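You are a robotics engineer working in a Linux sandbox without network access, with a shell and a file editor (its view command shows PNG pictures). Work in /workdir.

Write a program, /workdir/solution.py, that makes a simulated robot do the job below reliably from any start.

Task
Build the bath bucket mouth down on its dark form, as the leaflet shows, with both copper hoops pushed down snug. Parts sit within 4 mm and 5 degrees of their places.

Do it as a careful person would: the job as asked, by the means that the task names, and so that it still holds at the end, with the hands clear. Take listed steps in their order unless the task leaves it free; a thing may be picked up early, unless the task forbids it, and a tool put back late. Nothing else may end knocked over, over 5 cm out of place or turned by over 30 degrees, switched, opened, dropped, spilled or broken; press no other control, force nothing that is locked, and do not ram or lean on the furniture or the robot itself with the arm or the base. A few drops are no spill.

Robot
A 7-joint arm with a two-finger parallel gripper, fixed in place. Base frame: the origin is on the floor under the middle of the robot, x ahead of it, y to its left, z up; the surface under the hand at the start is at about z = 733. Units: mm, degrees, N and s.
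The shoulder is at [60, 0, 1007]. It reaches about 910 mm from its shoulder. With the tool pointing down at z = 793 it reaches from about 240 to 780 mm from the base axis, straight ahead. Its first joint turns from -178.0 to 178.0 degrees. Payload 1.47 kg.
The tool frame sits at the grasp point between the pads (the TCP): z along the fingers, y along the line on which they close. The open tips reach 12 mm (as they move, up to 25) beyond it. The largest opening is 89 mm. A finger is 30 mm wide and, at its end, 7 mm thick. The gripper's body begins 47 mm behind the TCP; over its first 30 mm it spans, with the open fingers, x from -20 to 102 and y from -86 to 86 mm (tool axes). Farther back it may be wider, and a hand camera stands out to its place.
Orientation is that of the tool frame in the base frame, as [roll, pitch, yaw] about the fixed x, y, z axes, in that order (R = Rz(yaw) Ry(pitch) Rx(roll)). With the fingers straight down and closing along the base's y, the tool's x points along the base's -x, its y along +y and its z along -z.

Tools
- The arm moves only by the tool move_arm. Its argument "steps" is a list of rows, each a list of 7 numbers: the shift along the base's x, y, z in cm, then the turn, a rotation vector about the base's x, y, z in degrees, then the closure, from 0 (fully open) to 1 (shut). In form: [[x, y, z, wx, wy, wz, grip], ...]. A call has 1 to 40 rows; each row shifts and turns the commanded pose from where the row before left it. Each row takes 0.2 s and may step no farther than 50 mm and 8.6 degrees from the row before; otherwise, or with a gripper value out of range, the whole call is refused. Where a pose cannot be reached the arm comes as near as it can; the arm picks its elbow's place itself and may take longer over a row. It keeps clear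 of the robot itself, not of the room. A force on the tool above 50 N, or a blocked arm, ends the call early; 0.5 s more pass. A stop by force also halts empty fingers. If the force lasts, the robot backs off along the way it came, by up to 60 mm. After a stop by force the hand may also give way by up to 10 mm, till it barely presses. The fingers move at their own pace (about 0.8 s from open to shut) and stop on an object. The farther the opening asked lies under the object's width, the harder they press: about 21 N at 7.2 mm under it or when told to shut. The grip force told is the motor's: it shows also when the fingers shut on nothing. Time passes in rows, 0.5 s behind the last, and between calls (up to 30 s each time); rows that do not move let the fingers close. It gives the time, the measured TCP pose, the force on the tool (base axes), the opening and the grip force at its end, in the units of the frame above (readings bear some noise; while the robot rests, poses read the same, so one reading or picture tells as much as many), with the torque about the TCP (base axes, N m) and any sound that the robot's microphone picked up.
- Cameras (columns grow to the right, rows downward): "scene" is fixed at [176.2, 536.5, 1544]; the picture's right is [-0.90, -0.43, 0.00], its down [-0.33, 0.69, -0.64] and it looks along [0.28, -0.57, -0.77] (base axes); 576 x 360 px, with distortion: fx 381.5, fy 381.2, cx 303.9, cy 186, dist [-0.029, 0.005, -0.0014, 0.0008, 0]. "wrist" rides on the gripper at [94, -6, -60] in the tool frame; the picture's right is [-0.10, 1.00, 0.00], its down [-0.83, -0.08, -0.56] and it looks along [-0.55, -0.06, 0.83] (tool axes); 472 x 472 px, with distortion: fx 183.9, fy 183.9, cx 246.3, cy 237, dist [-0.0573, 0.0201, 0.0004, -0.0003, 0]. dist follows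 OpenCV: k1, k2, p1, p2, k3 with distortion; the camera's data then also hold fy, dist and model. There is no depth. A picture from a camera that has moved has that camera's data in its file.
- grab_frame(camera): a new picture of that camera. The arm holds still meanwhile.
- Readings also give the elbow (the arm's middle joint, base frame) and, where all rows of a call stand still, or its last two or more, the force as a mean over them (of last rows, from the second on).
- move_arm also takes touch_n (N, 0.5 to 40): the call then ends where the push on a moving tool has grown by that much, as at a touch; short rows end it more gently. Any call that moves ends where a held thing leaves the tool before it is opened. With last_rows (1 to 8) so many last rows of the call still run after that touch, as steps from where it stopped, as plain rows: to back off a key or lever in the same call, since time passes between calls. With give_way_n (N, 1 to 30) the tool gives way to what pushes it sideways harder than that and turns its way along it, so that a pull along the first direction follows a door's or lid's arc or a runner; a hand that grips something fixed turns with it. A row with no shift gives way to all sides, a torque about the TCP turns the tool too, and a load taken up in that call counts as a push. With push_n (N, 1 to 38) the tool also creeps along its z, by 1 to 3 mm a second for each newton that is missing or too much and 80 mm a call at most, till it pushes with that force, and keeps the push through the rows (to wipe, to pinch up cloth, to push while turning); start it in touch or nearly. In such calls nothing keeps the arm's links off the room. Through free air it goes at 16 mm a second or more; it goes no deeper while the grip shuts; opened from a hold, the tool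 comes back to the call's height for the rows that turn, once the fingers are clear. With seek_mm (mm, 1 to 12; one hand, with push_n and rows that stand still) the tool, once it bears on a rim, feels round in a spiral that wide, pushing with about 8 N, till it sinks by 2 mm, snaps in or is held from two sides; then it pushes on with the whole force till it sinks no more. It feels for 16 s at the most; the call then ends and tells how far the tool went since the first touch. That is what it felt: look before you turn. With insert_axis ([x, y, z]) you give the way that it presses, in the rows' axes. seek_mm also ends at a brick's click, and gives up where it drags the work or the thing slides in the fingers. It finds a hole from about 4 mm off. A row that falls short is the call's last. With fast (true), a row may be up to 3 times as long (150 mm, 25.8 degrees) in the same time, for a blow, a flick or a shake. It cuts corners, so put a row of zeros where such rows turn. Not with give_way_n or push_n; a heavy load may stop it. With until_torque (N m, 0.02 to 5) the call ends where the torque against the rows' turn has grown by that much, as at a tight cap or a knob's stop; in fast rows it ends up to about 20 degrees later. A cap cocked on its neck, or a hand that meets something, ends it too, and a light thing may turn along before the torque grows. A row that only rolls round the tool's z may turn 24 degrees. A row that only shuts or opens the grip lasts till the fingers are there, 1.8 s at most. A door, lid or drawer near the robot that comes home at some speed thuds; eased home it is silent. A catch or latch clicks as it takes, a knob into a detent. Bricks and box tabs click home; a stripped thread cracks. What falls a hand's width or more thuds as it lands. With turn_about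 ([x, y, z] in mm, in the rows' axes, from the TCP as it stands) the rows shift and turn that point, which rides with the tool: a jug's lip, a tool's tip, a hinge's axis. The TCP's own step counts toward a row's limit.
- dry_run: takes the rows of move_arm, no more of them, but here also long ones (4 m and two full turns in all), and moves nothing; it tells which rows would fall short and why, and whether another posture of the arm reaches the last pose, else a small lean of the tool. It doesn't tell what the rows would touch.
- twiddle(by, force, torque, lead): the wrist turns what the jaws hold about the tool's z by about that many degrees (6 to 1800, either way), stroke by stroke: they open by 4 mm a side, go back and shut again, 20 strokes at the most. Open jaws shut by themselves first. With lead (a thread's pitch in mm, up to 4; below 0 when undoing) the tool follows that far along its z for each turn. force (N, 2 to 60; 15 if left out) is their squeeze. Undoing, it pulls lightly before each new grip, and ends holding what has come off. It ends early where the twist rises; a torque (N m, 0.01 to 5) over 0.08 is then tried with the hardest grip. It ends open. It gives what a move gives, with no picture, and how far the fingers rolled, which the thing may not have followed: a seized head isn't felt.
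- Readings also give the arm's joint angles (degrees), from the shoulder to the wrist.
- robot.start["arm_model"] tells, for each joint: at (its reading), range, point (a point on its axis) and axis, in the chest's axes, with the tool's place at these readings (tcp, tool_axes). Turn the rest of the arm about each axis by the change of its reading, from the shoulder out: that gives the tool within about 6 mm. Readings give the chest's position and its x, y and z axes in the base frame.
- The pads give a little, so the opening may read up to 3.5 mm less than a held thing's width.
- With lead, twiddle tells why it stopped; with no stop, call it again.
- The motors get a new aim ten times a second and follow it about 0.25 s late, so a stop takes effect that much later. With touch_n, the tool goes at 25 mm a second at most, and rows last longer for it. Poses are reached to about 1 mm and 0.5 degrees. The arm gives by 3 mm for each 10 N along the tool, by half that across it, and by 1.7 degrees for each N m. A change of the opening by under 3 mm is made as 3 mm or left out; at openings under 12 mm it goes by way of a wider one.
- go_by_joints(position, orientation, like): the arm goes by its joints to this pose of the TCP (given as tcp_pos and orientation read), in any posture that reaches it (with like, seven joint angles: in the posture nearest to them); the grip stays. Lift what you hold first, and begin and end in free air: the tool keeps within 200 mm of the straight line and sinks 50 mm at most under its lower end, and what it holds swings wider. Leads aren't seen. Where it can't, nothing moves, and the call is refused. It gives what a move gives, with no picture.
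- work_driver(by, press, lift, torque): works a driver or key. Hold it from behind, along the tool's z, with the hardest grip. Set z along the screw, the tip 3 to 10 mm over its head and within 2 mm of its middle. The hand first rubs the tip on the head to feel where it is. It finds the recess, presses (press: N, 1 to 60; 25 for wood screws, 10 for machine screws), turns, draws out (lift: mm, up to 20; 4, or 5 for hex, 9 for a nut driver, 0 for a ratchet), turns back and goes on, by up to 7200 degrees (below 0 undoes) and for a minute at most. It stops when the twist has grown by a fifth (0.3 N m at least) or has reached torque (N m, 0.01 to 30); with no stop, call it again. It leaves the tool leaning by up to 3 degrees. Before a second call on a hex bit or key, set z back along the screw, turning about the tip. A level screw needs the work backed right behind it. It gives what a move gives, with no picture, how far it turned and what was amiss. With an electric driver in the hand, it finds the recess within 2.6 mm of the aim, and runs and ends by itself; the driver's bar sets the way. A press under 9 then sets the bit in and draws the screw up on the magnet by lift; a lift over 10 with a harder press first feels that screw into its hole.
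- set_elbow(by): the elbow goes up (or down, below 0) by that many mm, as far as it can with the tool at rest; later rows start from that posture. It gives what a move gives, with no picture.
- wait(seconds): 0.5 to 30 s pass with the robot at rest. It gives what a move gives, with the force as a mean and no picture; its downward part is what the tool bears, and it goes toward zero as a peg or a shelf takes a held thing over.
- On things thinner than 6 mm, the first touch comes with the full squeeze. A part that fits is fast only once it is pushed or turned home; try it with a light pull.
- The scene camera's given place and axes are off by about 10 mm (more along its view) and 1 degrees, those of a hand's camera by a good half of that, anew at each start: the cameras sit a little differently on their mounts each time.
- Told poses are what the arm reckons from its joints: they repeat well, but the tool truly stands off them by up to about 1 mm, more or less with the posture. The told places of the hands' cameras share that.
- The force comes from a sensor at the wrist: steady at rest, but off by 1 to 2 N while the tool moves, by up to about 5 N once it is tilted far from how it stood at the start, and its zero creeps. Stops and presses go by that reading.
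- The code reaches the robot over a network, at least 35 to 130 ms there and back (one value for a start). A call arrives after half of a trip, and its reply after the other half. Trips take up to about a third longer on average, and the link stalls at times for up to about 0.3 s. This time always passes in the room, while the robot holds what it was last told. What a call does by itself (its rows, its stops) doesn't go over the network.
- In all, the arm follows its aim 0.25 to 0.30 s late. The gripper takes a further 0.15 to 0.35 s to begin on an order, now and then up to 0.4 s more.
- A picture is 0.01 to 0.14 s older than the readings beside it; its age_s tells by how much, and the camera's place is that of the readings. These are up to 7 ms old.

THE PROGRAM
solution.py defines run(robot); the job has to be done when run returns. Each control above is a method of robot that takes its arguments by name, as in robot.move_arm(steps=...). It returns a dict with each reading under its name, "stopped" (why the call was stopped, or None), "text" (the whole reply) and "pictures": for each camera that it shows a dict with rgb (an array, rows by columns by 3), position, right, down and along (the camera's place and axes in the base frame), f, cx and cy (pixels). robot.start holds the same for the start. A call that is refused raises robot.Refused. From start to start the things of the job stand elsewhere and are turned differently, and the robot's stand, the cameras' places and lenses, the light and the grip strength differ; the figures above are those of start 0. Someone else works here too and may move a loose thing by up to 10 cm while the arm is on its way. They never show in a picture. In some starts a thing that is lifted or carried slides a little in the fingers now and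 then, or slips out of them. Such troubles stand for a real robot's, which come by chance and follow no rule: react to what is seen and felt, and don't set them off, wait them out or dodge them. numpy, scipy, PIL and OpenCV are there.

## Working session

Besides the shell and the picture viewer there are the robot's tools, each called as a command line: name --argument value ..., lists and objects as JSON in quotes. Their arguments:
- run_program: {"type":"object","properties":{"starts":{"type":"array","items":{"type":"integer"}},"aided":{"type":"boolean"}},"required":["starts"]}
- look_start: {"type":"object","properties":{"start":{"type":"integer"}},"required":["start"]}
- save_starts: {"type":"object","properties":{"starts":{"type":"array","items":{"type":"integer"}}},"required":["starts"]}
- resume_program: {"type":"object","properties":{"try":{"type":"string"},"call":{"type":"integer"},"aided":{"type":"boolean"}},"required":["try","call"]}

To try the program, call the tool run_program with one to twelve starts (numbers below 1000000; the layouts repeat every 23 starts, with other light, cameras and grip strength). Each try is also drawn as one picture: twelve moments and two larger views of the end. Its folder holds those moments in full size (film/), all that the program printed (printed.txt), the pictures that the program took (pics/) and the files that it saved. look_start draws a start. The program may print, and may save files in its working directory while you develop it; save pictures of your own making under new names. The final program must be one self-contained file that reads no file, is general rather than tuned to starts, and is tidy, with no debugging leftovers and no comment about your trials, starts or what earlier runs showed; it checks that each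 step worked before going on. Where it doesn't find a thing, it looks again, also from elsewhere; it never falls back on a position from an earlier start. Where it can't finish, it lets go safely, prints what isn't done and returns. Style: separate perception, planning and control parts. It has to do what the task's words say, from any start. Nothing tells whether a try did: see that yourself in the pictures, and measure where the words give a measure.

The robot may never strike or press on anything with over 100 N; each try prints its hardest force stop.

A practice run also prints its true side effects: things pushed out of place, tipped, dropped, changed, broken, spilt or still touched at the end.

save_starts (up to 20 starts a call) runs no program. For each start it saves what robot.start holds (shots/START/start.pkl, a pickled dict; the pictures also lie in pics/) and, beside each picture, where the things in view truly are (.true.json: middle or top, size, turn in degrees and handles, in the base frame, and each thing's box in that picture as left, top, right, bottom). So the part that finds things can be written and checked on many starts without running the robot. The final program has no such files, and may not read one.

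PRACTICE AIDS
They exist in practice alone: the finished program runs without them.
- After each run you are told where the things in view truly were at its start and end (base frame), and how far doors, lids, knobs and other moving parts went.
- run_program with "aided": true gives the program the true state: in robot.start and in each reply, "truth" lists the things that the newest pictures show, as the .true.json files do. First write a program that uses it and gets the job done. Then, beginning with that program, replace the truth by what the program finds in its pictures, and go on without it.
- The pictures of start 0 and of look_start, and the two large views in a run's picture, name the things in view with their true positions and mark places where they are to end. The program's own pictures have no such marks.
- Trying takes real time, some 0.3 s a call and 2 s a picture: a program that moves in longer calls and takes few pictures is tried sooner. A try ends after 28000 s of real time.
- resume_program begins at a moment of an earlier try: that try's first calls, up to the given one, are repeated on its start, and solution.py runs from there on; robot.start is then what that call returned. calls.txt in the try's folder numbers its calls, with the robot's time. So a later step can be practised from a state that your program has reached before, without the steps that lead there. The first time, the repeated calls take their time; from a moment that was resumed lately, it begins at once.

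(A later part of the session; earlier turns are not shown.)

```bash
cd /workdir && cat src/62_builder.py src/60_scout.py
```

```text
# ======================================================================================
# Control: the job
# ======================================================================================

MOST_STEPS = 150
MOST_TROUBLES = 7
PRESS_SIDES = (45, -135, 135, -45)


class Builder(Handler):
    """Goes through the steps of the leaflet. Each step brings the next part nearer to its place."""

    def loose_part(self, name):
        parts = self.bench.loose_of(self.bench.places[name].shape)
        if not parts:
            raise Trouble(f"{name} is not in sight")
        return parts[0]

    def inspect(self):
        gone = self.bench.review(self.look_at_form())
        if gone:
            raise Trouble(f"{gone[0]} has gone from the bucket")

    def lay_bottom(self, name):
        on_form = self.bench.loose_near(name, 75, 5)
        if on_form:
            self.centre_bottom(name, on_form)
            return
        move = self.strategy.for_bottom(self.loose_part(name))
        if move is None:
            raise Trouble("there is no way to grip the bottom")
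        if self.pick(move):
            self.bring_over(move.place, 15 * UP)
            self.arm.touch(self.tool_for(move.place, UP), force=5, step=4)
            self.check_grip()
            self.bench.loose.append(self.release(10))

    def centre_bottom(self, name, bottom):
        """Pushes the bottom by its sides until it lies true on the form."""
        bench, home = self.bench, self.bench.places[name]
        for slack in np.linspace(1.2, 2.2, 10):
            bottom = bench.find_again(self.look_at_form(), bottom, [home])
            offset = (bottom.centre - home.centre) * (1, 1, 0)
            spin = wrap(heading(bottom.pose[:3, 0]) - heading(home.pose[:3, 0]), 30)
            if max(np.linalg.norm(offset), abs(spin)) < slack:
                bench.build_in(name, bottom)
                return
            outward, point, stroke = self.strategy.nudge(offset, spin)
            start = self.poise(point + (FINGER_WIDTH / 2 + 4) * outward - 2.2 * UP, outward)
            self.arm.move(moved(start, -4 * outward), step=4)
            self.arm.settle(moved(start, stroke - 4 * outward), step=4)
            self.arm.move_by(5 * outward)
        raise Trouble("the bottom could not be centred")

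    def stand_stave(self, name):
        bench, seat = self.bench, self.bench.places[name].pose
        astray = bench.loose_near(name, 20, 45)
        if astray and astray.pose[:3, 0] @ seat[:3, 0] > 0.8 and astray.pose[2, 2] > 0:
            self.right_stave(name, astray)
            return
        move = self.strategy.next_for_seat(seat)
        if move is None:
            raise Trouble("no stave that can be gripped is in sight")
        if isinstance(move, Push):
            self.push(move)
        elif self.pick(move):
            if move.place is seat:
                self.seat_stave(name)
            else:
                self.put_aside(move)

    def seat_stave(self, name):
        """Stands the held stave in the groove, lets it lean on the form, and looks whether it does."""
        bench, kit, seat = self.bench, self.bench.kit, self.bench.places[name]
        foot = shift(0, 0, -kit.stave_length / 2)
        place = seat.pose @ foot @ shift(-0.6, 0, 0) @ turn(0, 1, 0) @ inverse(foot)
        smooth = self.insert(place, kit.lip - kit.floor, 6)
        self.release()
        found, score = fit([self.arm.look()], seat, bench.others(), ROUGH, STEADY)
        bench.build_in(name)
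        if not smooth or score < 0.45 or apart(seat.pose, found.pose) > 3 or len(bench.built) > STAVES:
            self.inspect()

    def right_stave(self, name, stave):
        """Presses a stave that has risen back into the groove, or slides one that has shifted back to its seat."""
        arm, bench, seat = self.arm, self.bench, self.bench.places[name]
        out, aside, rise = (stave.centre - seat.centre) @ seat.pose[:3, :3]
        has_risen = rise > 2 and np.hypot(out, aside) < 2.5 + rise / 10
        if bench.is_hooped() or has_risen and bench.corrections[name] % 2:
            start = self.poise(apply(stave.pose, (bench.kit.stave_length / 2 + 6) * UP), seat.pose[:3, 0])
            arm.touch(moved(start, -(rise + 9) * seat.pose[:3, 2]), force=25)
            arm.move_by(10 * UP)
        else:
            move = self.strategy.along_wall(stave, seat.pose)
            if move is None:
                raise Trouble(f"there is no way to grip {name}")
            self.just_seen = stave
            self.pick(move)
            arm.touch(self.tool_for(seat.pose, max(rise, 0) * UP + move.lift), force=6, step=1)
            arm.touch(moved(arm.pose, -(max(rise, 0) + 3) * UP), force=10)
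            arm.move_by(GIVE * arm.force * UP)
            self.release()
        bench.build_in(name, stave)
        self.inspect()

    def clear_away(self, hoop):
        move = self.strategy.hoop_aside(hoop)
        if move is None:
            raise Trouble("there is no way to grip a hoop")
        if self.pick(move):
            self.put_aside(move)
            self.take_stock()

    def fit_hoop(self, name):
        if self.bench.loose_near(name, 5, 80):
            self.press_hoop(name)
            return
        move = self.strategy.for_hoop(self.loose_part(name))
        if move is None:
            self.clear_away(self.loose_part(name))
        elif self.pick(move):
            self.hang_hoop(move)

    def hang_hoop(self, move):
        """Brings the held hoop down round the rim, and lets it slide onto the wall."""
        arm = self.arm
        tilts = [move.place] + between(move.place, self.strategy.dipped(move), 1, 1)

        def tool_at(height):
            return min((self.tool_for(place, height * UP) for place in tilts), key=lambda pose: pose[2, 2])

        self.bring_over(move.place, 80 * UP)
        for height in (35, 15):
            arm.settle(tool_at(height), step=10)
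            self.check_load()
        arm.settle(tool_at(11), step=8)
        arm.touch(tool_at(0), force=4)
        arm.touch(*between(arm.pose, self.tool_for(tilts[-1]), 1, 1), force=4)
        self.release(10)
        self.inspect()

    def press_hoop(self, name):
        """Pushes a hoop that hangs round the wall down at four sides, and looks how it sits then."""
        bench = self.bench
        hoop, count = bench.loose_near(name, 5, 80), bench.corrections[name]
        bench.corrections[name] += 1
        sides = level(self.kinematics.bearing(hoop.centre) + np.array(PRESS_SIDES))
        for outward in sorted(sides, key=lambda side: side @ hoop.pose[:3, 2]):
            self.press_edge(hoop, bench.places[name], outward, (0.5, 1.2, 0)[count % 3])
        self.inspect()
        hoop = bench.loose_near(name, 5, 80)
        if hoop and bench.is_down(name, hoop.pose, min(count - 0.9, 3)):
            bench.build_in(name, hoop)
        elif count > 4:
            raise Trouble(f"{name} does not go down")

    def press_edge(self, hoop, place, outward, play):
        """Runs the fingertips down the wall, this much off it, onto the hoop's edge, and pushes it home."""
        arm, kit, origin = self.arm, self.bench.kit, self.bench.board[:3, 3]

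        def on_wall(height):
            return origin + (kit.outer_radius(height) + FINGER_WIDTH / 2 + play) * outward + height * UP

        def edge_of(part):
            slope = -outward @ part.pose[:3, 2]
            return (part.centre - origin)[2] + kit.hoop_height / 2 + kit.hoop_radii.mean() * slope

        edge, home = edge_of(hoop), edge_of(place)
        start = on_wall(edge + 6) + 5 * outward
        poised = self.poise(start, outward)
        arm.settle(moved(poised, on_wall(edge + 5) - start), step=3)
        arm.touch(moved(poised, on_wall(edge - 3) - start), force=3, step=0.7)
        if arm.pose[2, 3] - poised[2, 3] + edge + 6 > home - 1.5:
            arm.touch(moved(poised, on_wall(home - 5) - start), force=25, step=1)
        arm.move_by(5 * outward + 8 * UP)

    def missing(self):
        return [name for name in self.bench.places if name not in self.bench.built]

    def take_stock(self):
        """Finds out anew where everything is."""
        bench, views = self.bench, self.look_round()
        bench.set_board(refind_board(views, bench.kit, bench.board))
        near = self.look_at_form()
        earlier, bench.loose = bench.loose, []
        bench.review(near)
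        bench.survey(views + near, earlier)

    def step(self, name):
        kit, shape = self.bench.kit, self.bench.places[name].shape
        in_the_way = [hoop for hoop in self.bench.fallen_hoops() if hoop.shape is not shape]
        if in_the_way:
            self.clear_away(in_the_way[0])
        else:
            {kit.bottom: self.lay_bottom, kit.stave: self.stand_stave}.get(shape, self.fit_hoop)(name)

    def build(self):
        """Takes step after step, and takes stock whenever one goes wrong."""
        self.find_bench()
        self.strategy = Strategy(self.planner, self.bench)
        troubles, in_doubt = collections.Counter(), False
        for _ in range(MOST_STEPS):
            try:
                if in_doubt:
                    self.let_go()
                    self.take_stock()
                    in_doubt = False
                if not self.missing():
                    return
                self.step(self.missing()[0])
            except (Trouble, ValueError) as trouble:
                print(f"Trouble: {trouble}.")
                in_doubt = True
                troubles[len(self.bench.built)] += 1
                if troubles[len(self.bench.built)] > MOST_TROUBLES:
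                    return

    def withdraw(self):
        """Lets go, and raises the hand clear of everything."""
        self.let_go()
        arm = self.arm
        way = self.planner.ascent(Space(self.bench.others()), arm.pose, arm.joints, arm.gap)
        arm.move(*(pose for pose, _ in way if pose[2, 3] < self.bench.table_height + 260))


def run(robot):
    builder = Builder(robot)
    for stage in (builder.build, builder.withdraw):
        try:
            stage()
        except Exception as error:
            print(f"Gave up: {error}.")
    missing = builder.missing() if builder.bench else ["all parts"]
    print(f"Not in place: {', '.join(missing)}." if missing else "The bucket is built, with both hoops pushed down.")
# ======================================================================================
# Control: looking round and getting about
# ======================================================================================

SURVEY_PASSES = ((-60, 230, -130, 5), (70, 210, 0, 30), (40, 220, 120, 15))
SURVEY_SIDES = (-350, -175, 0, 190, 380)
FORM_SIDES = (-150, -90, -30, 30, 90, 150)


class Scout:
    """The arm with what it knows of its bench."""

    def __init__(self, robot):
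        self.arm = Arm(robot)
        self.planner = Planner(robot.start, self.arm.mount[:3, 3])
        self.kinematics = self.planner.kinematics
        self.bench = self.load = None

    def swing(self, joints, splits=2):
        """Turns all joints evenly to these angles, in shorter legs where the robot refuses a long one."""
        way = [pose for _, pose in self.kinematics.sweep(self.arm.joints, joints)]
        if self.arm.go_by_joints(way[-1], joints):
            return
        if splits:
            for stop in ((self.arm.joints + joints) / 2, joints):
                self.swing(stop, splits - 1)
        else:
            self.arm.move(*way)

    def travel(self, goal):
        """Goes to a pose in free air, over everything on the bench."""
        arm = self.arm
        space = Space(self.bench.others())
        up, stops, down = self.planner.route(space, arm.pose, arm.joints, goal, arm.gap, self.load)
        if up:
            arm.move(*up)
        for joints in stops:
            self.swing(joints)
        if np.abs(self.kinematics.forearm(arm.joints) - self.kinematics.forearm(stops[-1])).max() > ARM_RADIUS:
            raise Trouble("the arm did not take the posture that was planned")
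        arm.move(*down, step=22)

    def viewpoint(self, point, twist, pitch):
        """The downward pose at the point, drawn in as far as the reach asks for."""
        inward = -level(self.kinematics.bearing(point))
        for way in (*range(0, 200, 20), -40, -80, -120):
            pose = self.planner.downward(point + way * inward, twist, pitch)
            if self.kinematics.posture(pose) is not None:
                return pose
        raise Trouble("a viewpoint is out of reach")

    def look_from(self, pose):
        self.travel(pose)
        return self.arm.look()

    def look_from_above(self, point):
        self.swing(self.kinematics.posture(self.viewpoint(point, 0, 15)))
        self.arm.rest()
        return self.arm.look()

    def look_round(self, point=None):
        """Views from three sides, of the whole bench or of the surroundings of a point."""
        views, board, sides = [], self.bench.board, SURVEY_SIDES
        if point is not None:
            sides = np.clip(apply(inverse(board), point)[1], -270, 300) + np.array([-90, 90])
        for x, height, twist, pitch in SURVEY_PASSES[::1 if self.arm.joints[6] < 0 else -1]:
            views += [self.look_from(self.viewpoint(apply(board, (x, y, height)), twist, pitch)) for y in sides]
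            sides = sides[::-1]
        return views

    def beside_form(self, side, radius, height):
        """The tool pointing down beside the form's axis, its camera outward; side 0 is the far one."""
        centre = self.bench.board[:3, 3]
        outward = level(self.kinematics.bearing(centre) - side)
        return frame(centre + radius * outward + height * UP, -UP, x=outward)

    def look_at_form(self):
        """Slanting views of what stands on the form, from all round and between the open fingers."""
        space, views = Space(self.bench.others()), []
        for side in FORM_SIDES[::1 if self.arm.joints[6] < 0 else -1]:
            poses = (self.beside_form(side, radius, 175) for radius in (130, 100, 70, 40))
            for pose in itertools.islice((pose for pose in poses if self.planner.can_hover(space, pose)), 1):
                self.travel(pose)
                if not views:
                    self.arm.grip(WIDE_OPEN)
                views.append(self.arm.look())
        if len(views) < 3:
            raise Trouble("there is no room to look at the form")
        return views

    def look_closely(self, pose):
        """Views from beside a pose and from the pose itself, where the hand stays."""
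        space, arm = Space(self.bench.others()), self.arm
        for back, aside in itertools.product((20, 50, 90), (45, -45)):
            way = [pose @ shift(0, aside, -back), pose @ shift(0, 0, -back), pose]
            if (self.planner.is_clear(space, way[:2], arm.gap, margin=8)
                    and self.planner.is_clear(space, way[1:], arm.gap, margin=0)
                    and self.planner.arm_is_clear(space, self.kinematics.follow(way))):
                first = self.look_from(way[0])
                arm.move(*way[1:], step=20)
                return [first, arm.look()]
        return self.look_round(pose[:3, 3]) + [self.look_from(pose)]

    def find_bench(self):
        """Finds the board, calibrates the camera on it and finds all parts."""
        arm = self.arm
        views = [View(picture, np.eye(4), camera_pose(picture), arm.pose, arm.gap)
                 for picture in arm.robot.start["pictures"].values()]
        height = self.kinematics.shoulder[2] - 268
        for bearings in ((), (-40, 20, 80), (140, -100)):
            views += [self.look_from_above(480 * level(bearing) + (height + 400) * UP) for bearing in bearings]
            board = find_board(views, height)
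            overview = [self.look_from_above(apply(board, (-40, y, 340))) for y in (150, -150)]
            views += overview
            self.bench = Bench(Kit(1.0), find_board(views, height))
            close = overview + self.look_round()
            kit, board, score = calibrate(close, self.bench.board)
            if score > 0.38:
                self.bench = Bench(kit, board)
                self.feel_height()
                self.bench.survey(close)
                return
        raise Trouble("the work board was not found")

    def feel_height(self):
        """Touches the form's top, and corrects the heights that the camera tells."""
        arm, kit, board = self.arm, self.bench.kit, self.bench.board
        contact = self.planner.downward(apply(board, (0, 0, kit.deck + fingertip(0))), arm.joints[6] / 2)
        self.travel(moved(contact, 130 * UP))
        arm.grip(0)
        arm.move(moved(contact, 6 * UP))
        if arm.touch(moved(contact, -7 * UP), force=3, step=0.7) < 1.5:
            raise Trouble("the form was not felt where it was seen")
        error = arm.pose[2, 3] - contact[2, 3] + 0.3
        arm.mount[2, 3] -= error
        self.bench = Bench(kit, moved(board, error * UP))
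        arm.move(moved(contact, 130 * UP))
```

```bash
cd /workdir && cat src/33_parts.py
```

```text
# ======================================================================================
# Perception: the parts
# ======================================================================================

LEAFLET_WIDTH = 440.0


def nearest_views(views, point, count=7):
    showing = [view for view in views if view.shows(view.project(point))] or views
    return sorted(showing, key=lambda view: np.linalg.norm(view.eye - point))[:count]


def separation(a, b, limit=10.0):
    """The room between two things, up to the limit; below 0 where they overlap."""
    if np.linalg.norm(a.centre - b.centre) > a.shape.radius + b.shape.radius + limit:
        return limit
    return min(p.distance(apply(q.pose, np.vstack([q.shape.edges[:, 0], q.shape.hulls[0].centre])), limit).min()
               for p, q in ((a, b), (b, a)))


def swing_outline(views, line, outline, centres, covers=()):
    """Swings a flat outline round a line, from each of these centres (along it, away from it).

    Gives the best support that the views lend it, and its frame there: x along the line.
    """
    base = frame(line.mean(0), line[1] - line[0], x=(0.3, 0.5, 0.8))
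    along, away = base[:3, 2], level(np.arange(0, 360, 4.0)) @ base[:3, :3].T
    flat = np.add(outline, np.reshape(centres, (-1, 1, 1, 2)))
    corners = base[:3, 3] + flat[..., :1] * along + flat[..., 1:] * away[:, None]
    covers = [thing for thing in covers if thing.distance(line, 40.0).min() < 40]
    support, shown = line_support(nearest_views(views, base[:3, 3]), corners, np.roll(corners, 1, 2), 3, covers)
    score = np.sqrt(support.sum(0) / (shown.sum(0) + 1)).mean(-1)
    k, n = np.unravel_index(score.argmax(), score.shape)
    return score[k, n], frame(corners[k, n].mean(0), np.cross(along, away[n]), x=along)


def stave_guesses(views, lines, kit, covers):
    """Scored poses of staves that have one of the lines as an edge."""
    half_length, half_width = kit.stave_length / 2, 22.0 * kit.scale
    oblong = np.array([(-1, -1), (1, -1), (1, 1), (-1, 1)]) * (half_length, half_width)
    for line in lines:
        half, ways = np.linalg.norm(line[1] - line[0]) / 2, []
        if 14 < half < half_length + 8:
            ways.append((0, oblong, [(sign * (half_length - half), half_width + more)
                                     for sign in (-1, 1) for more in (-1, 1)]))
        if 14 < half < half_width + 5:
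            ways.append((1, oblong[:, ::-1], [(aside, half_length) for aside in (-3, 0, 3)]))
        for long_axis, outline, centres in ways:
            score, pose = swing_outline(views, line, outline, centres, covers)
            yield score, frame(pose[:3, 3] - 3 * abs(pose[2, 2]) * UP, pose[:3, long_axis], x=pose[:3, 2])


def bottom_guesses(views, lines, kit):
    outline = dodecagon(kit.bottom_apothem, 0)[:, :2]
    for line in lines:
        if 28 < np.linalg.norm(line[1] - line[0]) < 50:
            yield swing_outline(views, line, outline, [(0, kit.bottom_apothem)])


def hoop_guesses(lines, kit):
    """Scored poses of level circles that many of the lines are chords of."""
    radius, chords = kit.hoop_radii.mean(), (lines[:, 1] - lines[:, 0]) * (1, 1, 0)
    lengths = np.minimum(np.linalg.norm(chords, axis=1, keepdims=True), radius)
    inward = np.cross(UP, unit(chords)) * np.sqrt(radius ** 2 - lengths ** 2 / 12)
    centres = np.vstack([lines.mean(1) + inward, lines.mean(1) - inward])
    sectors = np.degrees(np.arctan2(*np.vstack([inward, -inward]).T[:2])) // 10
    for centre in centres:
        near = np.linalg.norm((centres - centre) * (1, 1, 0.5), axis=1) < 9
        yield len(set(sectors[near])) / 36, shift(*centres[near].mean(0) - 3 * UP)


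def leaning_hoop_guesses(lines, kit):
    """Scored poses of circles at any slant that many of the lines are chords of."""
    radius, middles, chords = kit.hoop_radii.mean(), lines.mean(1), lines[:, 1] - lines[:, 0]
    depths = np.sqrt(radius ** 2 - np.minimum(np.linalg.norm(chords, axis=1), radius) ** 2 / 12)
    for k, angle in itertools.product(range(len(lines)), range(0, 360, 5)):
        pose = frame(middles[k], chords[k], x=UP) @ turn(0, 0, angle) @ shift(depths[k], 0, 0) @ turn(90, 0, 0)
        (x, y, z), (u, v, _) = apply(inverse(pose), middles).T, (unit(chords) @ pose[:3, :3]).T
        on = (np.abs(np.hypot(x, y) - depths) < 5) & (np.abs(z) < 10) & (np.abs(x * v - y * u) > 0.97 * np.hypot(x, y))
        sectors = np.degrees(np.arctan2(y[on], x[on])) // 10
        yield len(set(sectors)) / 36 + on.mean() / 10, pose @ turn(180 * (pose[2, 2] < 0), 0, 0)


def best_guesses(guesses, least, count, spacing):
    """The best poses that differ from each other."""
    chosen = []
    for score, pose in sorted(guesses, key=lambda guess: -guess[0]):
        if score > least and all(np.linalg.norm(pose[:3, 3] - other[:3, 3]) > spacing for other in chosen):
            chosen.append(pose)
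    return chosen[:count]


def best_fit(views, things, others, stages=ROUGH):
    """The best fit from these starts, and its score, which is the lower the more it cuts into others."""
    views, fits = nearest_views(views, things[0].centre), []
    for thing in things:
        found, score = fit(views, thing, others, stages)
        overlap = -min([separation(found, other, 0.0) + 1.5 for other in others] + [0])
        fits.append((found, score - 0.03 * min(overlap, 4)))
    return max(fits, key=lambda entry: entry[1])


def turned_over(stave):
    """The stave in the four ways in which it may fill its place."""
    return [Thing(stave.shape, stave.pose @ turn(*spin)) for spin in np.vstack([np.zeros(3), 180 * np.eye(3)])]


def fit_stave(views, stave, others):
    """The best fit of a stave near this pose, whichever way round it lies, and its score."""
    stave, score = best_fit(views, turned_over(stave), others)
    for _ in range(3):
        nearby = [Thing(stave.shape, stave.pose @ change) for sign in (-1, 1) for change in (
            shift(3 * sign, 0, 0), shift(0, 3 * sign, 0), shift(0, 0, 4 * sign), turn(0, 0, 9 * sign),
            turn(0, 4 * sign, 0))]
        rival, better = best_fit(views, turned_over(stave)[1:] + nearby, others, FINE)
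        if better < score + 0.01:
            return (rival, better) if better > score else (stave, score)
        stave, score = rival, better
    return stave, score


def copper_bonus(view, part):
    """Tells the poses of a hoop apart by colour, where edges alone would be misled."""
    wall = apply(part.pose, [hull.centre for hull in part.shape.hulls])
    shown = view.redness(wall).compressed()
    return shown.mean() if len(shown) > 1 else 0.0


def find_band(views, kit, board, heights):
    """The pose of the clearest copper band round the wall, its middle at one of these heights, and its contrast."""
    ways, levels = level(np.arange(0, 360, 3.0)), np.arange(0, 200, 0.5)
    wall = apply(board, ways[:, None] * (kit.outer_radius(levels) + kit.hoop_wall / 2)[:, None] + levels[:, None] * UP)
    facing = [np.maximum(ways @ unit(apply(inverse(board), view.eye) * (1, 1, 0)) - 0.55, 1e-6) ** 2 for view in views]
    unrolled = np.ma.average(np.ma.stack([view.redness(wall) for view in views]), 0,
                             np.repeat(np.array(facing)[..., None], len(levels), 2))
    unrolled = unrolled.filled(np.ma.median(unrolled))
    band = np.clip(kit.hoop_height + 0.5 - np.abs(np.arange(-30, 31)), 0, 1)
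    contrast = ndimage.correlate1d(unrolled, band / band.sum() - (1 - band) / (1 - band).sum(), axis=1)
    found = []
    for tilt in itertools.product(np.arange(-16, 16.1, 0.5), repeat=2):
        lean = turn(*tilt, 0)
        at = 2 * (heights[:, None] + kit.hoop_radii.mean() * ways @ lean[2, :3])
        scores = contrast[np.arange(len(ways)), at.round().astype(int).clip(0)].mean(1)
        found.append((board @ shift(0, 0, heights[scores.argmax()]) @ lean, scores.max()))
    return max(found, key=lambda entry: entry[1])


def bare_seats(views, kit, seats):
    """Those of the seats at which the views show the dark form rather than light wood."""
    faces, lips = {}, []
    spots = [[(x, y, z) for y in (-10, 0, 10)] for x, z in ((4, 5), (10, -42.5 * kit.scale))]
    for seat, view in itertools.product(seats, views):
        if unit(view.eye - seat.centre) @ seat.pose[:3, 0] > 0.3:
            red, _, blue = sample(view.rgb, view.project(apply(seat.pose, spots))).mean(1).T
            faces.setdefault(seat, []).append((red - blue)[0])
            lips.append((red - blue)[1])
    return [seat for seat, warmth in faces.items() if max(warmth) < np.median(lips) + 19]


def fit_load(view, load, felt=False):
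    """A held part as the view shows it, in the tool's frame, and its score.

    It may have sagged or slid, but not along its length if that has just been felt. Of a stave that is
    seen edge-on only the short edges between the pads tell this, so they are rated on their own.
    """
    tool, pads, chance = view.carrier, shift(0, 0, 18), np.random.default_rng(0)
    across, pivot = load.pose[1, :3] ** 2, (inverse(load.pose) @ pads)[:3, 3]
    stiffness = 0.3 + 8 * np.r_[across + 5 * felt * UP, 1 - across[:2], across[0]]
    down, sag = unit(-tool[2, :3] * (1, 0, 1) + (0, 0, 0.1)), 0.15 * np.cross(tool[2, :3], load.centre - pads[:3, 3])
    short = np.abs(unit(load.shape.edges[:, 1]) @ load.pose[1, :3]) > 0.9
    ends, fits = Shape(load.shape.hulls, load.shape.edges[short]), []
    for size in np.linspace(0, 1, 60):
        slide = size * (chance.uniform(0, 12) * down + chance.normal(0, (3, 0, 3)))
        slide -= felt * (slide @ load.pose[:3, 2]) * load.pose[:3, 2]
        spin = size * chance.normal(0, (0, 10, 0)) + chance.uniform(0, size > 0) * sag
        start = Thing(load.shape, tool @ shift(*slide) @ pads @ turn(*spin) @ inverse(pads) @ load.pose)
        found, score = fit([view], start, (), WIDE if len(fits) % 2 else ROUGH, stiffness, pivot)
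        held, rating = Thing(load.shape, inverse(tool) @ found.pose), score + copper_bonus(view, found)
        if short.mean() < 0.06:
            whole, tips = (EdgeMatch([view], [part], (), 3).score(1.3) for part in (found, Thing(ends, found.pose)))
            rating = whole + 0.45 * tips + 0.02 * min((held.centre - load.centre) @ down + 0.5, 0)
        change = sum(map(np.linalg.norm, difference(load.pose, held.pose)))
        fits.append((rating - min(0.01 * change, 0.09), held, score))
    return max(fits, key=lambda entry: entry[0])[1:]


def find_leaflet(lines, board, table):
    """The leaning sheet behind the board, as a wedge; None if the lines show none."""
    local = apply(inverse(board), lines)
    lines = lines[(local[..., 0].min(1) > 150) & (lines[..., 2].min(1) > table + 25)]
    lengths = np.linalg.norm(lines[:, 1] - lines[:, 0], axis=1)
    found = [(800, None, None)]
    for line in lines[(lengths > 50) & (np.abs(lines[:, 1, 2] - lines[:, 0, 2]) < 4)][:40]:
        back = np.cross(line[1] - line[0], UP)
        for lean in range(10, 46, 2):
            sheet = frame(line.mean(0), UP, x=back * (back @ board[:3, 0])) @ turn(0, lean, 0)
            on = np.abs(apply(inverse(sheet), lines)[..., 0]).max(1) < 4
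            found.append((lengths[on].sum(), sheet, lines[on]))
    _, sheet, lines = max(found, key=lambda entry: entry[0])
    if sheet is None:
        return None
    ends = apply(inverse(sheet), lines)[..., 1].ravel()
    ends = max((ends[(ends >= first) & (ends < first + LEAFLET_WIDTH)] for first in ends), key=len)
    ys = np.percentile(ends, (0.5, 99.5)) + (-8, 8)
    foot = (table - sheet[2, 3]) / sheet[2, 2]
    return Thing(box((-2, 80), ys, (foot, foot + 0.75 * (ys[1] - ys[0])), spacing=8), sheet)


def find_basket(lines, scores, table):
    """The basket, from the corner that two sides of its rim make; None if the lines show none."""
    lengths = np.linalg.norm(lines[:, 1] - lines[:, 0], axis=1)
    keep = (lines[..., 2].min(1) > table + 45) & (np.ptp(lines[..., 2], axis=1) < 12) & (lengths > 55)
    lines, weights = lines[keep], (lengths * scores ** 2)[keep]
    found = [(25, None, None)]
    for a, b in itertools.permutations(lines[:40], 2):
        u, v = unit((a[1] - a[0]) * (1, 1, 0)), unit((b[1] - b[0]) * (1, 1, 0))
        corner = a.mean(0) + u * (u @ (b.mean(0) - a.mean(0)))
        rim = frame(corner, UP, x=a.mean(0) - corner)
        if abs(u @ v) < 0.1 and (b.mean(0) - corner) @ rim[:3, 1] > 0:
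            local = apply(inverse(rim), lines)
            arms = [((np.abs(local[..., 1 - k]) < 8) & (np.abs(local[..., k] - 150) < 160)
                     & (np.abs(local[..., 2]) < 10)).all(1) for k in (0, 1)]
            if min(arm.sum() for arm in arms) > 0:
                rim = rim @ shift(*(np.average(local[arms[1 - k], :, k].mean(1), weights=weights[arms[1 - k]])
                                    for k in (0, 1)), local[arms[0] | arms[1], :, 2].mean())
                found.append((2 * np.sqrt(weights[arms[0]].sum() * weights[arms[1]].sum()), rim, rim[2, 3] - table))
    _, rim, height = max(found, key=lambda entry: entry[0])
    if rim is None:
        return None
    outline = np.array([(-3, 10, 0), (10, -3, 0), (325, -3, 0), (325, 325, 0), (-3, 325, 0)])
    return Thing(loft(outline - height * UP, outline + 3 * UP, spacing=6), rim)


class Bench:
    """What is known of the things on the table. Parts are loose until they are built in."""

    def __init__(self, kit, board):
        self.kit, self.leaflet, self.basket = kit, None, None
        self.built, self.loose, self.corrections = {}, [], collections.Counter()
        self.set_board(board)

    def set_board(self, board):
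        kit, self.board = self.kit, board
        self.table_height = board[2, 3] - kit.board_thickness
        table = box((-900, 900), (-900, 900), (-200, -kit.board_thickness), spacing=100)
        self.fixtures = [Thing(table, board)] + kit.fixtures(board)
        self.places = {name: Thing(part.shape, board @ part.pose) for name, part in kit.places.items()}
        self.built = {name: self.places[name] for name in self.built}

    def others(self, *parts):
        things = self.fixtures + [self.leaflet, self.basket] + list(self.built.values()) + self.loose
        return [thing for thing in things if thing and thing not in parts]

    def loose_of(self, shape):
        return [part for part in self.loose if part.shape is shape]

    def loose_near(self, name, aside, above):
        """A loose part that stands within so many mm beside and above a place, or None."""
        place = self.places[name]
        for part in self.loose_of(place.shape):
            offset = part.centre - place.centre
            if abs(part.pose[2, 2]) > 0.95 and np.hypot(*offset[:2]) < aside and abs(offset[2]) < above:
                return part
        return None

    def fallen_hoops(self):
        """The hoops that lie across the form without hanging round the wall."""
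        return [part for name, place in self.places.items() for part in self.loose_of(place.shape)
                if place.shape in self.kit.hoops and not self.loose_near(name, 12, 80)
                and np.hypot(*(part.centre - place.centre)[:2]) < 2.1 * place.shape.radius]

    def build_in(self, name, part=None):
        self.loose = [other for other in self.loose if other is not part]
        self.built[name] = self.places[name]

    def is_racked(self, stave):
        foot = apply(inverse(self.board) @ stave.pose, (0, 0, -self.kit.stave_length / 2))
        return stave.pose[2, 2] > 0.97 and np.linalg.norm(foot - self.kit.slots, axis=1).min() < 8

    def is_over_table(self, point):
        """Whether the point lies among the things that are known to stand on the table."""
        corners = np.vstack([thing.corners for thing in (self.fixtures[1], self.leaflet, self.basket) if thing])
        return cv2.pointPolygonTest(cv2.convexHull(np.float32(corners[:, :2])), tuple(point[:2]), True) > -20

    def may_rest(self, part, slack=4.5, instead_of=None):
        """Whether the part would touch something there, and be inside nothing."""
        gap = min(separation(part, other) for other in self.others(instead_of, self.basket, self.leaflet))
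        return abs(gap) < slack and all(thing.distance(part.centre[None]) > least
                                        for thing, least in ((self.leaflet, 12), (self.basket, 0)) if thing)

    def is_inside_others(self, stave):
        core = apply(stave.pose, list(itertools.product([0], (-15, 0, 15), range(-42, 43, 14))))
        return sum((other.distance(core) < 0).sum() for other in self.others(stave)) > 1

    def resting(self, part):
        """The part, raised out of the table or the board if it seems to be sunk into them."""
        sunk = [-min(separation(part.moved(lift * UP), other) for other in self.fixtures[:2]) for lift in (0, 1)]
        return part.moved(np.clip(sunk[0], 0, 3) * (sunk[0] - sunk[1] > 0.8) * UP)

    def settled(self, stave):
        """A lying stave as it would drop flat on the table, if nothing fixed is under it."""
        centre = np.r_[stave.centre[:2], self.table_height + self.kit.stave_thickness / 2]
        flat = Thing(stave.shape, frame(centre, stave.pose[:3, 2] * (1, 1, 0), x=stave.pose[2, 0] * UP))
        return flat if separation(flat, self.fixtures[1]) > 0 else stave

    def refit(self, views, part, guesses=()):
        """The part where the views show it, and its score. It is taken to have stayed unless they tell otherwise."""
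        others = self.others(part)
        found, score = fit(views, part, others, ROUGH, STEADY)
        nearby = [part.moved(way * axis) for way in (5, -5, 11, -11) for axis in part.pose[:3, :3].T]
        rival, better = best_fit(views, [part, *nearby, *guesses], others)
        if part.shape is self.kit.stave and part in self.loose:
            rival, better = fit_stave(views, rival, others)
        return (rival, better) if better > score + 0.07 else (found, score)

    def find_again(self, views, part, guesses=()):
        """Corrects the pose of a loose part from new views, and gives the part as it is now."""
        found, score = self.refit(views, part, guesses)
        if score < (0.4 if part.shape in self.kit.hoops else 0.45 if self.may_rest(found, instead_of=part) else 0.6):
            raise Trouble("a part is not where it was")
        self.loose[self.loose.index(part)] = found = self.resting(found)
        return found

    def review(self, views):
        """Checks the bucket. Parts out of place count as loose again; gives the names of those that have gone.

        Once the wall is begun, it is left to the staves to centre the bottom.
        """
        kit, gone, is_walled = self.kit, [], len(self.built) > 1
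        bare = bare_seats(views, kit, [place for place in self.places.values() if place.shape is kit.stave])
        for name, place in reversed(self.places.items()):
            if place.shape in kit.hoops:
                gone += self.review_hoop(views, name)
            elif name in self.built:
                risen = [place.moved(lift * UP) for lift in (17, 23, 29, 35) if place.shape is kit.stave]
                found, score = self.refit(views, place, risen)
                if self.is_hooped():
                    found = Thing(place.shape, place.pose @ shift(0, 0, found.centre[2] - place.centre[2]))
                offset, spin = map(np.linalg.norm, difference(place.pose, found.pose))
                limit = min(2.6 + 0.5 * self.corrections[name], 4)
                if place.shape is kit.bottom:
                    limit = 15 if is_walled else 4
                if place in bare or score < 0.3:
                    gone.append(name)
                elif offset > limit or spin > limit + 1:
                    self.corrections[name] += 1
                    self.loose.append(found)
                    del self.built[name]
        self.built = {name: part for name, part in self.built.items() if name not in gone}
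        return gone

    def review_hoop(self, views, name):
        """Looks for a hoop round the wall. Gives its name if it was built in and has gone."""
        place, known = self.places[name], self.loose_near(name, 12, 80)
        if name in self.built or known or self.lacks(place.shape):
            height = place.centre[2] - self.board[2, 3]
            heights = np.arange(height - 14, height + 14 if name in self.built else self.kit.rim, 0.5)
            pose, contrast = find_band(views, self.kit, self.board, heights)
            self.loose = [part for part in self.loose if part is not known]
            if contrast < 0.1:
                return [name] * (name in self.built)
            if not (name in self.built and self.is_down(name, pose, 3.5)):
                self.built.pop(name, None)
                self.loose.append(Thing(place.shape, pose))
        return []

    def is_hooped(self):
        """Whether a hoop is so far down that the parts inside it can be off only in height."""
        return any(name in self.built or self.loose_near(name, 5, 12)
                   for name, place in self.places.items() if place.shape in self.kit.hoops)

    def is_down(self, name, pose, slack):
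        """Whether a hoop at this pose is level and as far down as its place, but for the slack."""
        return pose[2, 3] < self.places[name].centre[2] + slack and angle_between(pose[:3, 2], UP) < 2.5 + slack / 2

    def survey(self, views, earlier=()):
        """Finds the obstacles, and the parts that are not accounted for; `earlier` tells where they may be."""
        kit, board = self.kit, self.board
        lines, scores = find_lines(views, self.table_height - 5, self.table_height + 185)

        def unexplained(count=400):
            return lines[apart_from(lines, self.others(), 3)][:count]

        def seen_before(*shapes):
            return [part.pose for part in earlier if part.shape in shapes]

        self.leaflet = self.leaflet or find_leaflet(lines, board, self.table_height)
        aside = apart_from(lines, self.others(), 15)
        aside &= kit.board.hulls[0].distance(apply(inverse(board), lines) * (1, 1, 0)).min(1) > 0
        self.basket = self.basket or find_basket(lines[aside], scores[aside], self.table_height)

        if self.lacks(kit.bottom):
            poses = best_guesses(bottom_guesses(views, unexplained(), kit), 0.3, 6, 8) + seen_before(kit.bottom)
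            poses += [board @ shift(*kit.stand) @ shift(x, y, kit.bottom_apothem) @ turn(90, 0, 0)
                      for x in (-10, 10) for y in (-20, 0, 20)]
            self.adopt(views, [Thing(kit.bottom, pose @ shift(0, 0, z)) for pose in poses for z in (-4, 4)], 0.5)
        poses = seen_before(*kit.hoops)
        poses += [board @ turn(0, 0, side) @ shift(-aside, 0, kit.rim - aside / 2) @ turn(0, -12 - aside / 2, 0)
                  for side in range(0, 360, 30) for aside in (10, 25) if len(self.built) > STAVES]
        for guesses, *choice in ((hoop_guesses, 0.12, 6, 30), (leaning_hoop_guesses, 0.3, 16, 6)):
            hoops = list(filter(self.lacks, kit.hoops))
            if hoops:
                poses += best_guesses(guesses(unexplained(900), kit), *choice)
                self.adopt(views, [Thing(hoop, pose) for pose in poses for hoop in hoops], 0.38)
                poses = []
        poses = [board @ shift(x, 0, 0) @ kit.in_slot(slot, np.sign(slot[1]))
                 for slot in kit.slots for x in (-24, -12, 0, 12, 24)] + seen_before(kit.stave)
        covers = []
        for _ in range(2):
            if self.lacks(kit.stave):
                guesses = [(score, pose) for score, pose in stave_guesses(views, unexplained(), kit, covers)
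                           if score > 0.4 and self.may_rest(Thing(kit.stave, pose), 11)]
                poses += best_guesses(guesses, 0.4, 40, 8)
                self.adopt(views, [Thing(kit.stave, pose) for pose in poses], 0.5)
                poses, covers = [], self.others(*self.fixtures, self.leaflet, self.basket)

    def lacks(self, shape):
        return sum(thing.shape is shape for thing in self.others()) < (STAVES if shape is self.kit.stave else 1)

    def adopt(self, views, guesses, least):
        """Takes in the guesses that the views bear out, the surest first."""
        fits = [best_fit(views, [guess], self.others()) for guess in guesses]
        is_stave = bool(guesses) and guesses[0].shape is self.kit.stave
        if is_stave:
            poses = best_guesses([(score, part.pose) for part, score in fits], 0.28, 30, 4)
            fits = [best_fit(views, turned_over(Thing(self.kit.stave, pose)), self.others()) for pose in poses]
        for part, _ in sorted(fits, key=lambda found: -found[1]):
            twins = [other for other in self.others() if abs(other.shape.radius / part.shape.radius - 1) < 0.1
                     and np.linalg.norm(part.centre - other.centre) < 0.15 * part.shape.radius]
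            if self.lacks(part.shape) and not twins:
                part, score = best_fit(views, [part], self.others())
                if is_stave and score > 0.4:
                    part, score = fit_stave(views, part, self.others())
                if score > least and self.may_rest(part) and not (is_stave and self.is_inside_others(part)):
                    self.loose.append(self.resting(part))
```

```bash
cd /workdir && cat src/42_plans.py
```

```text
# ======================================================================================
# Planning: what to do with which part
# ======================================================================================

# A part is gripped, lifted by the vector `lift` and set down at the pose `place`.
Transfer = collections.namedtuple("Transfer", "part grasp lift place")
# The fingers come from `before` and go along the `way`, and so push a part through the poses of the `track`.
Push = collections.namedtuple("Push", "part opening before way track")

GRIP_COSTS = (20, 32, 45, 70)
EASY_REACH = 490.0
LONG_REACH = 870.0
RUN_UP = 2.5
BRUSH = 6.0
OVERHANG = BOTTOM_DEPTH + 5


def both_ways(*values):
    return [0] + [sign * value for value in values for sign in (1, -1)]


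def whereabouts(stave):
    return (*np.round(stave.centre[:2] / 20), round(heading(stave.pose[:3, 2]) / 20))


class Strategy:
    """Finds the next move for a part. Each method gives None where it sees no way."""

    def __init__(self, planner, bench):
        self.planner, self.bench, self.kit = planner, bench, bench.kit
        self.pushed_from, self.failed_at = [], []

    def doubt(self, pose):
        """The added cost of a pose at which gripping, pushing or setting down has gone wrong before."""
        return 15 * sum(apart(pose, failed) < 9 for failed in self.failed_at)

    def reach_to(self, pose):
        return np.hypot(*(pose[:2, 3] - self.planner.kinematics.shoulder[:2]))

    def way_out(self, space, part):
        """A lift that takes nothing else along."""
        least = min(space.clearance(part), 0) - 1.2
        for way in [UP] + list(unit(UP + 0.4 * level(np.arange(0, 360, 45)))):
            if all(space.clearance(part.moved(lift * way)) > least for lift in np.arange(3, LIFT, 4)):
                return LIFT * way
        return None

    def can_set_down(self, space, load, width, place):
        planner, pose = self.planner, place @ inverse(load.pose)
        above, behind = moved(pose, LIFT * UP), pose @ shift(0, 0, -LIFT)
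        return (pose[2, 2] < 0.1 and planner.is_clear(space, [pose, behind], width + 16, margin=1.5, step=LIFT)
                and planner.arm_is_clear(space, planner.kinematics.follow([above, behind, pose]))
                and planner.room(space, above, width, load) > 0)

    def transfers(self, part, grips, places, limit=np.inf, without=None):
        """The ways to take the part in one of the grips to one of the places, within a limit of cost."""
        space = Space(self.bench.others(part, without))
        lift = self.way_out(space, part)
        grips = [grip for grip in grips if grip.cost < limit and lift is not None]
        found = [grasp._replace(cost=grasp.cost + self.doubt(grasp.pose))
                 for grasp in grasps(self.planner, space, part, grips)]
        found = [grasp for grasp in found if grasp.cost < limit]
        for grasp in sorted(found, key=lambda grasp: grasp.cost + 3 * grasp.cramp)[:25]:
            load = Thing(part.shape, inverse(grasp.pose) @ part.pose)
            for place in places:
                if grasp.cost + self.doubt(place) < limit and self.can_set_down(space, load, grasp.grip.width, place):
                    yield Transfer(part, grasp, lift, place)

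    def free_places(self, part, places, least):
        """Those of the places that leave this much room to the other loose parts, the roomiest first."""
        rivals = [other for other in self.bench.loose if other is not part]
        rooms = [min([separation(Thing(part.shape, place), other, 60.0) for other in rivals], default=60)
                 for place in places]
        return [places[k] for k in np.argsort(np.negative(rooms), kind="stable") if rooms[k] > least]

    def slot_places(self, stave):
        places = [self.bench.board @ self.kit.in_slot(slot, side, 2.0) for slot in self.kit.slots for side in (1, -1)]
        return self.free_places(stave, places, 12)

    def flat_places(self, stave):
        kit, fixed = self.kit, Space(self.bench.fixtures)
        spots = [(*(kit.slots[k] + 15 * level(yaw))[:2], kit.slot_height, yaw)
                 for k in (2, 8, 3, 9, 1, 7, 4, 10) for yaw in (180, 0)]
        spots += [(*kit.slots[k][:2], kit.slot_height, yaw) for k in (2, 3, 8, 9) for yaw in (90, 270)]
        spots += itertools.product((10, -60, -130), (-190, 190, -260, -330, 330), [0], range(0, 360, 45))
        lying = shift(0, 0, kit.stave_thickness / 2) @ turn(0, 90, 0) @ turn(0, 0, 180 * (stave.pose[2, 0] > 0))
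        places = [self.bench.board @ shift(x, y, z + HOVER) @ turn(0, 0, yaw) @ lying for x, y, z, yaw in spots]
        return self.free_places(
            stave, [place for place in places if fixed.clearance(Thing(kit.stave, place)) > HOVER - 0.5], 20)

    def for_bottom(self, bottom):
        """Takes the bottom by its upper side and lays it on the form so far out that the lower finger has room."""
        poses = (bottom.pose @ turn(0, 0, spin) for spin in range(0, 360, 30))
        bottom.pose = max(poses, key=lambda pose: pose[2, 0])
        home = self.bench.places["the bottom"].pose
        places = [home @ turn(0, 0, spin) @ shift(OVERHANG, 0, 0) @ turn(flip, 0, 0)
                  for spin in range(0, 360, 30) for flip in (0, 180)]
        bearing = self.planner.kinematics.bearing(home[:3, 3])
        places.sort(key=lambda place: abs(abs(wrap(heading(-place[:3, 0]) - bearing)) - 65))
        return next(self.transfers(bottom, bottom_grips(self.kit), places), None)

    def nudge(self, offset, spin):
        """For a bottom that is off by this much: the outward normal of a side, a point on it, and how to push.

        A push through the middle shifts the bottom, and a slanting one turns it.
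        """
        home = self.bench.places["the bottom"]
        outward = max(level(heading(home.pose[:3, 0]) + np.arange(0, 360, 30)), key=lambda side: side @ offset)
        along = np.cross(UP, outward)
        point = home.centre + offset + self.kit.bottom_apothem * outward
        if np.linalg.norm(offset) < 3 and abs(spin) > 1.2:
            stroke = 2.3 * np.clip(spin, -6, 6)
            return outward, point, -abs(stroke) * outward - stroke * along
        return outward, point + np.clip(self.kit.bottom_apothem * unit(offset) @ along, -13, 13) * along, -offset

    def hoop_transfer(self, hoop, tilts, places):
        """Takes a hoop by any side of its wall to one of the places."""
        for limit, pose in itertools.product((1, 9, 20), [hoop.pose @ turn(0, 0, spin) for spin in range(0, 360, 20)]):
            hoop.pose = pose
            for move in self.transfers(hoop, hoop_grips(self.kit, hoop, tilts), places, limit):
                return move
        return None

    def for_hoop(self, hoop):
        """Lowers a hoop round the bucket until the inner finger is just over the rim."""
        kit, board = self.kit, self.bench.board
        over = board @ shift(0, 0, kit.rim + HOOP_DEPTH + 3.5 - kit.hoop_height / 2)
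        places = [over @ turn(0, 0, spin) for spin in range(0, 360, 30)]
        places.sort(key=lambda place: abs(np.hypot(*apply(place, (kit.hoop_radii[0], 0, 0))[:2]) - EASY_REACH))
        return self.hoop_transfer(hoop, [0], places)

    def hoop_aside(self, hoop):
        """Lays a hoop flat on a free part of the board."""
        fixed, height = Space(self.bench.fixtures), self.kit.hoop_height / 2 + HOVER
        spots = [self.bench.board @ shift(x, y, height) for y in both_ways(280, 250, 310)[1:] for x in (-70, -45, -95)]
        spots = [spot for spot in spots if fixed.clearance(Thing(hoop.shape, spot)) > HOVER - 0.5]
        places = [spot @ turn(0, 0, spin) for spot in self.free_places(hoop, spots, 8) for spin in range(0, 360, 45)]
        return self.hoop_transfer(hoop, both_ways(20, 40, 55), places)

    def dipped(self, move):
        """A hoop's place, tipped down about the fingertips until the hoop nearly meets the wall."""
        kit, hoop = self.kit, move.part.shape
        hinge = shift(kit.hoop_radii[kit.hoops.index(hoop)], 0, kit.hoop_height / 2 - HOOP_DEPTH)
        for dip, inward in itertools.product(np.arange(14, 0, -0.5), np.arange(0, 8, 0.25)):
            pose = move.place @ shift(-inward, 0, 0) @ hinge @ turn(0, -dip, 0) @ inverse(hinge)
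            x, y, z = apply(inverse(self.bench.board) @ pose, hoop.corners).T
            if (np.hypot(x, y) - kit.outer_radius(z)).min() > 1.3:
                return pose
        return move.place

    def again(self, move, part):
        """The same transfer for the part as it has been seen since."""
        return next(self.transfers(part, [move.grasp.grip], [move.place]), None)

    def to_seat(self, stave, seat):
        return next(self.transfers(stave, face_grips(self.kit), [seat]), None)

    def along_wall(self, stave, seat):
        """Takes a stave that stands beside its seat, and barely lifts it."""
        found = grasps(self.planner, Space(self.bench.others(stave)), stave, face_grips(self.kit))
        return next((Transfer(stave, grasp, 1.5 * UP, seat) for grasp in found), None)

    def to_slot(self, stave, limit, without=None):
        """Stands a stave up in a rack, where its narrow end can be taken by the faces."""
        grips = side_grips(self.kit, stave, (14, 22, 35, 45, 55), (18, 28, 38))
        if not self.bench.is_racked(stave):
            grips += face_grips(self.kit)
        return next(self.transfers(stave, grips, self.slot_places(without or stave), limit, without), None)

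    def off_edge(self, stave, limit):
        """Stands a stave that rests on an edge in a rack, upside down if need be."""
        if np.abs(stave.pose[2, ::2]).max() > 0.93:
            return None
        places = [place @ turn(flip, 0, 0) for flip in (0, 180) for place in self.slot_places(stave)]
        return next(self.transfers(stave, edge_grips(self.kit), places, limit), None)

    def to_flat(self, stave, limit):
        """Lays a stave down at a spot from which it can be stood up."""
        grips = side_grips(self.kit, stave, both_ways(14, 24, 35, 45, 55), both_ways(14, 28, 38))
        grips += side_grips(self.kit, stave, (45, -45, 55, -55), (20, -20, 28, -28), skews=(25, -25))
        places, dead_ends = [place for place in self.flat_places(stave) if apart(place, stave.pose) > 15], set()
        for move in self.transfers(stave, grips, places, limit):
            laid = Thing(stave.shape, move.place).moved(-HOVER * UP)
            if id(move.place) not in dead_ends and self.to_slot(laid, GRIP_COSTS[0], stave):
                return move
            dead_ends.add(id(move.place))
        return None

    def is_open(self, space, stave):
        """Whether there is a good grip on a lying stave."""
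        grips = side_grips(self.kit, stave, both_ways(14, 24, 35, 45), both_ways(14, 28))
        good = grasps(self.planner, space, stave, [grip for grip in grips if grip.cost < GRIP_COSTS[0]])
        return any(grasp.cost < GRIP_COSTS[0] for grasp in good) and self.way_out(space, stave) is not None

    def tracks(self, space, stave):
        """At which of its points to push a lying stave, which way, and the poses that it is free to go through.

        Pushed at an end it goes straight, or veers if the finger wipes along that end. Pushed from the side,
        it turns about its other end.
        """
        own = frame(stave.centre, UP, x=stave.pose[:3, 2])
        half, face = self.kit.stave_length / 2, np.copysign(1, stave.pose[2, 0])
        least = min(space.clearance(stave.moved(2 * UP)), 1) - 1.5
        farthest = max(self.reach_to(stave.pose) + 15, LONG_REACH)

        def is_free(pose):
            part = Thing(stave.shape, moved(pose, 2 * UP))
            return (self.reach_to(pose) < farthest and self.bench.is_over_table(part.centre)
                    and space.clearance(part) > least)

        def track(step, length):
            poses = (own @ np.linalg.matrix_power(step, k + 1) @ inverse(own) @ stave.pose for k in range(length))
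            return list(itertools.takewhile(is_free, poses))

        for end, side in itertools.product((1, -1), (0, 1, -1)):
            poses = track(shift(-5 * end, 0.5 * side, 0) @ turn(0, 0, 1.1 * end * side), 12 if side else 20)
            points = [(4.2 * face, -face * side * (1 + 1.6 * count), end * half) for count in range(len(poses))]
            yield points, -end * own[:3, 0], poses
        for end, side in itertools.product((1, -1), (1, -1)):
            poses, along = track(shift(0, 2.7 * side, 0) @ turn(0, 0, 2.3 * end * side), 20), 0.75 * end * half
            point = (2 if face > 0 else -5, face * side * self.kit.stave_width(along) / 2, along)
            yield [point] * len(poses), side * own[:3, 1], poses

    def finger_way(self, space, start, gap, offsets, least):
        """A pose to come from, then the start shifted by the offsets while the hand can follow; or no poses at all."""
        planner, kinematics = self.planner, self.planner.kinematics

        def is_free(pose):
            return kinematics.may_reach(pose) and planner.room(space, pose, gap, limit=2) > 0.8

        way = list(itertools.takewhile(is_free, (moved(start, offset) for offset in offsets)))
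        for before in (moved(way[0], LIFT * UP), way[0] @ shift(0, 0, -LIFT)) if len(way) >= least else ():
            if (planner.room(space, before, gap) > BRUSH + 1
                    and planner.is_clear(space, [before, way[0]], gap, margin=0.8)):
                joints = kinematics.posture(before)
                for count, pose in enumerate(way):
                    joints = None if joints is None else kinematics.solve(pose, joints)
                    if not planner.arm_is_clear(space, joints):
                        return [before] + way[:count]
                return [before] + way
        return []

    def pushes(self, space, stave):
        """The pushes that the hand can give a lying stave, if need be brushing along the basket.

        To turn the stave, the finger touches with its inner corner.
        """
        space = Space(Thing(thing.shape, thing.pose @ shift(BRUSH, BRUSH, 0)) if thing is self.bench.basket else thing
                      for thing in space.things)
        for points, direction, track in self.tracks(space, stave):
            if len(track) < 4 or self.doubt(track[3]):
                continue
            point = apply(stave.pose, points[0])
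            offsets = [-RUN_UP * direction] + [later - point for later in map(apply, track, points)]
            counts, edge = list(range(4, len(track) + 1, 4)), frame(point, UP, x=direction)
            depths = [depth for depth in (8.5, 6, 4.5, 3) if space.distance(apply(edge, [(-5, 0, -depth)])) > 0.8]
            lever = np.clip((point - stave.centre) @ edge[:3, 1] / 10, -1, 1)
            for gap, local, width in itertools.takewhile(lambda _: counts, itertools.chain(*map(pushers, depths[:2]))):
                way = self.finger_way(space, edge @ shift(0, lever * width / 2, 0) @ local, gap, offsets, counts[0] + 1)
                while counts and len(way) > counts[0] + 1:
                    count = counts.pop(0)
                    yield Push(stave, gap, way[0], way[1:count + 2], track[:count])

    def into_the_open(self, stave, most):
        """The first of at most so many pushes that bring a stave to where it can be gripped well."""
        space = Space(self.bench.others(stave))
        if abs(stave.pose[2, 2]) > 0.5 or self.is_open(space, stave):
            return None

        def promise(entry):
            part, before = entry
            return (space.distance(part.centre[None] + 70 * UP, 100.0) - max(self.reach_to(part.pose) - 750, 0) / 4
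                    - 8 * len(before))

        queue, seen = [(stave, [])], {whereabouts(part) for part in self.pushed_from + [stave]}
        for _ in itertools.takewhile(lambda _: queue, range(80)):
            queue.sort(key=promise)
            part, before = queue.pop()
            for move in sorted(self.pushes(space, part), key=lambda move: len(move.track)):
                goal, nearly = (self.bench.settled(Thing(stave.shape, move.track[k])) for k in (-1, -3))
                if self.is_open(space, goal) and self.is_open(space, nearly):
                    return (before + [move])[0]
                if whereabouts(goal) not in seen and len(before) + 1 < most:
                    seen.add(whereabouts(goal))
                    queue.append((goal, before + [move]))
        return None

    def stir(self, stave):
        """Any push that leaves an awkward stave lying otherwise, and as near as may be."""
        tried = {whereabouts(part) for part in self.pushed_from + [stave]}
        moves = self.pushes(Space(self.bench.others(stave)), stave) if abs(stave.pose[2, 2]) < 0.8 else []
        moves = [move for move in moves if whereabouts(Thing(stave.shape, move.track[-1])) not in tried]
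        return min(moves, key=lambda move: self.reach_to(move.track[-1]) - len(move.track), default=None)

    def preparations(self, staves, levels):
        """Moves that bring one of the staves nearer to standing in a rack, the safest first."""
        for limit, most in levels:
            yield from (self.to_slot(stave, limit) for stave in staves)
            yield from (self.to_flat(stave, limit) for stave in staves)
            yield from (self.off_edge(stave, limit) for stave in staves)
            yield from (self.into_the_open(stave, most) for stave in staves if most)

    def next_for_seat(self, seat):
        """The next move towards filling a seat. Staves that the growing wall would shut in come first."""
        bench, kit = self.bench, self.kit
        staves = sorted(bench.loose_of(kit.stave), key=lambda stave: -stave.centre[2])
        wall = [part for part in bench.places.values() if part.shape is kit.stave]
        urgent = [stave for stave in staves if np.linalg.norm((stave.centre - bench.board[:3, 3])[:2]) < 165
                  and not self.is_open(Space(bench.fixtures + wall), stave)]
        moves = itertools.chain(
            (self.to_seat(stave, seat) for stave in urgent), self.preparations(urgent, zip(GRIP_COSTS, (0, 1))),
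            (self.to_seat(stave, seat) for stave in staves), self.preparations(staves, zip(GRIP_COSTS, (0, 1, 5, 0))),
            map(self.stir, staves))
        return next(filter(None, moves), None)
```

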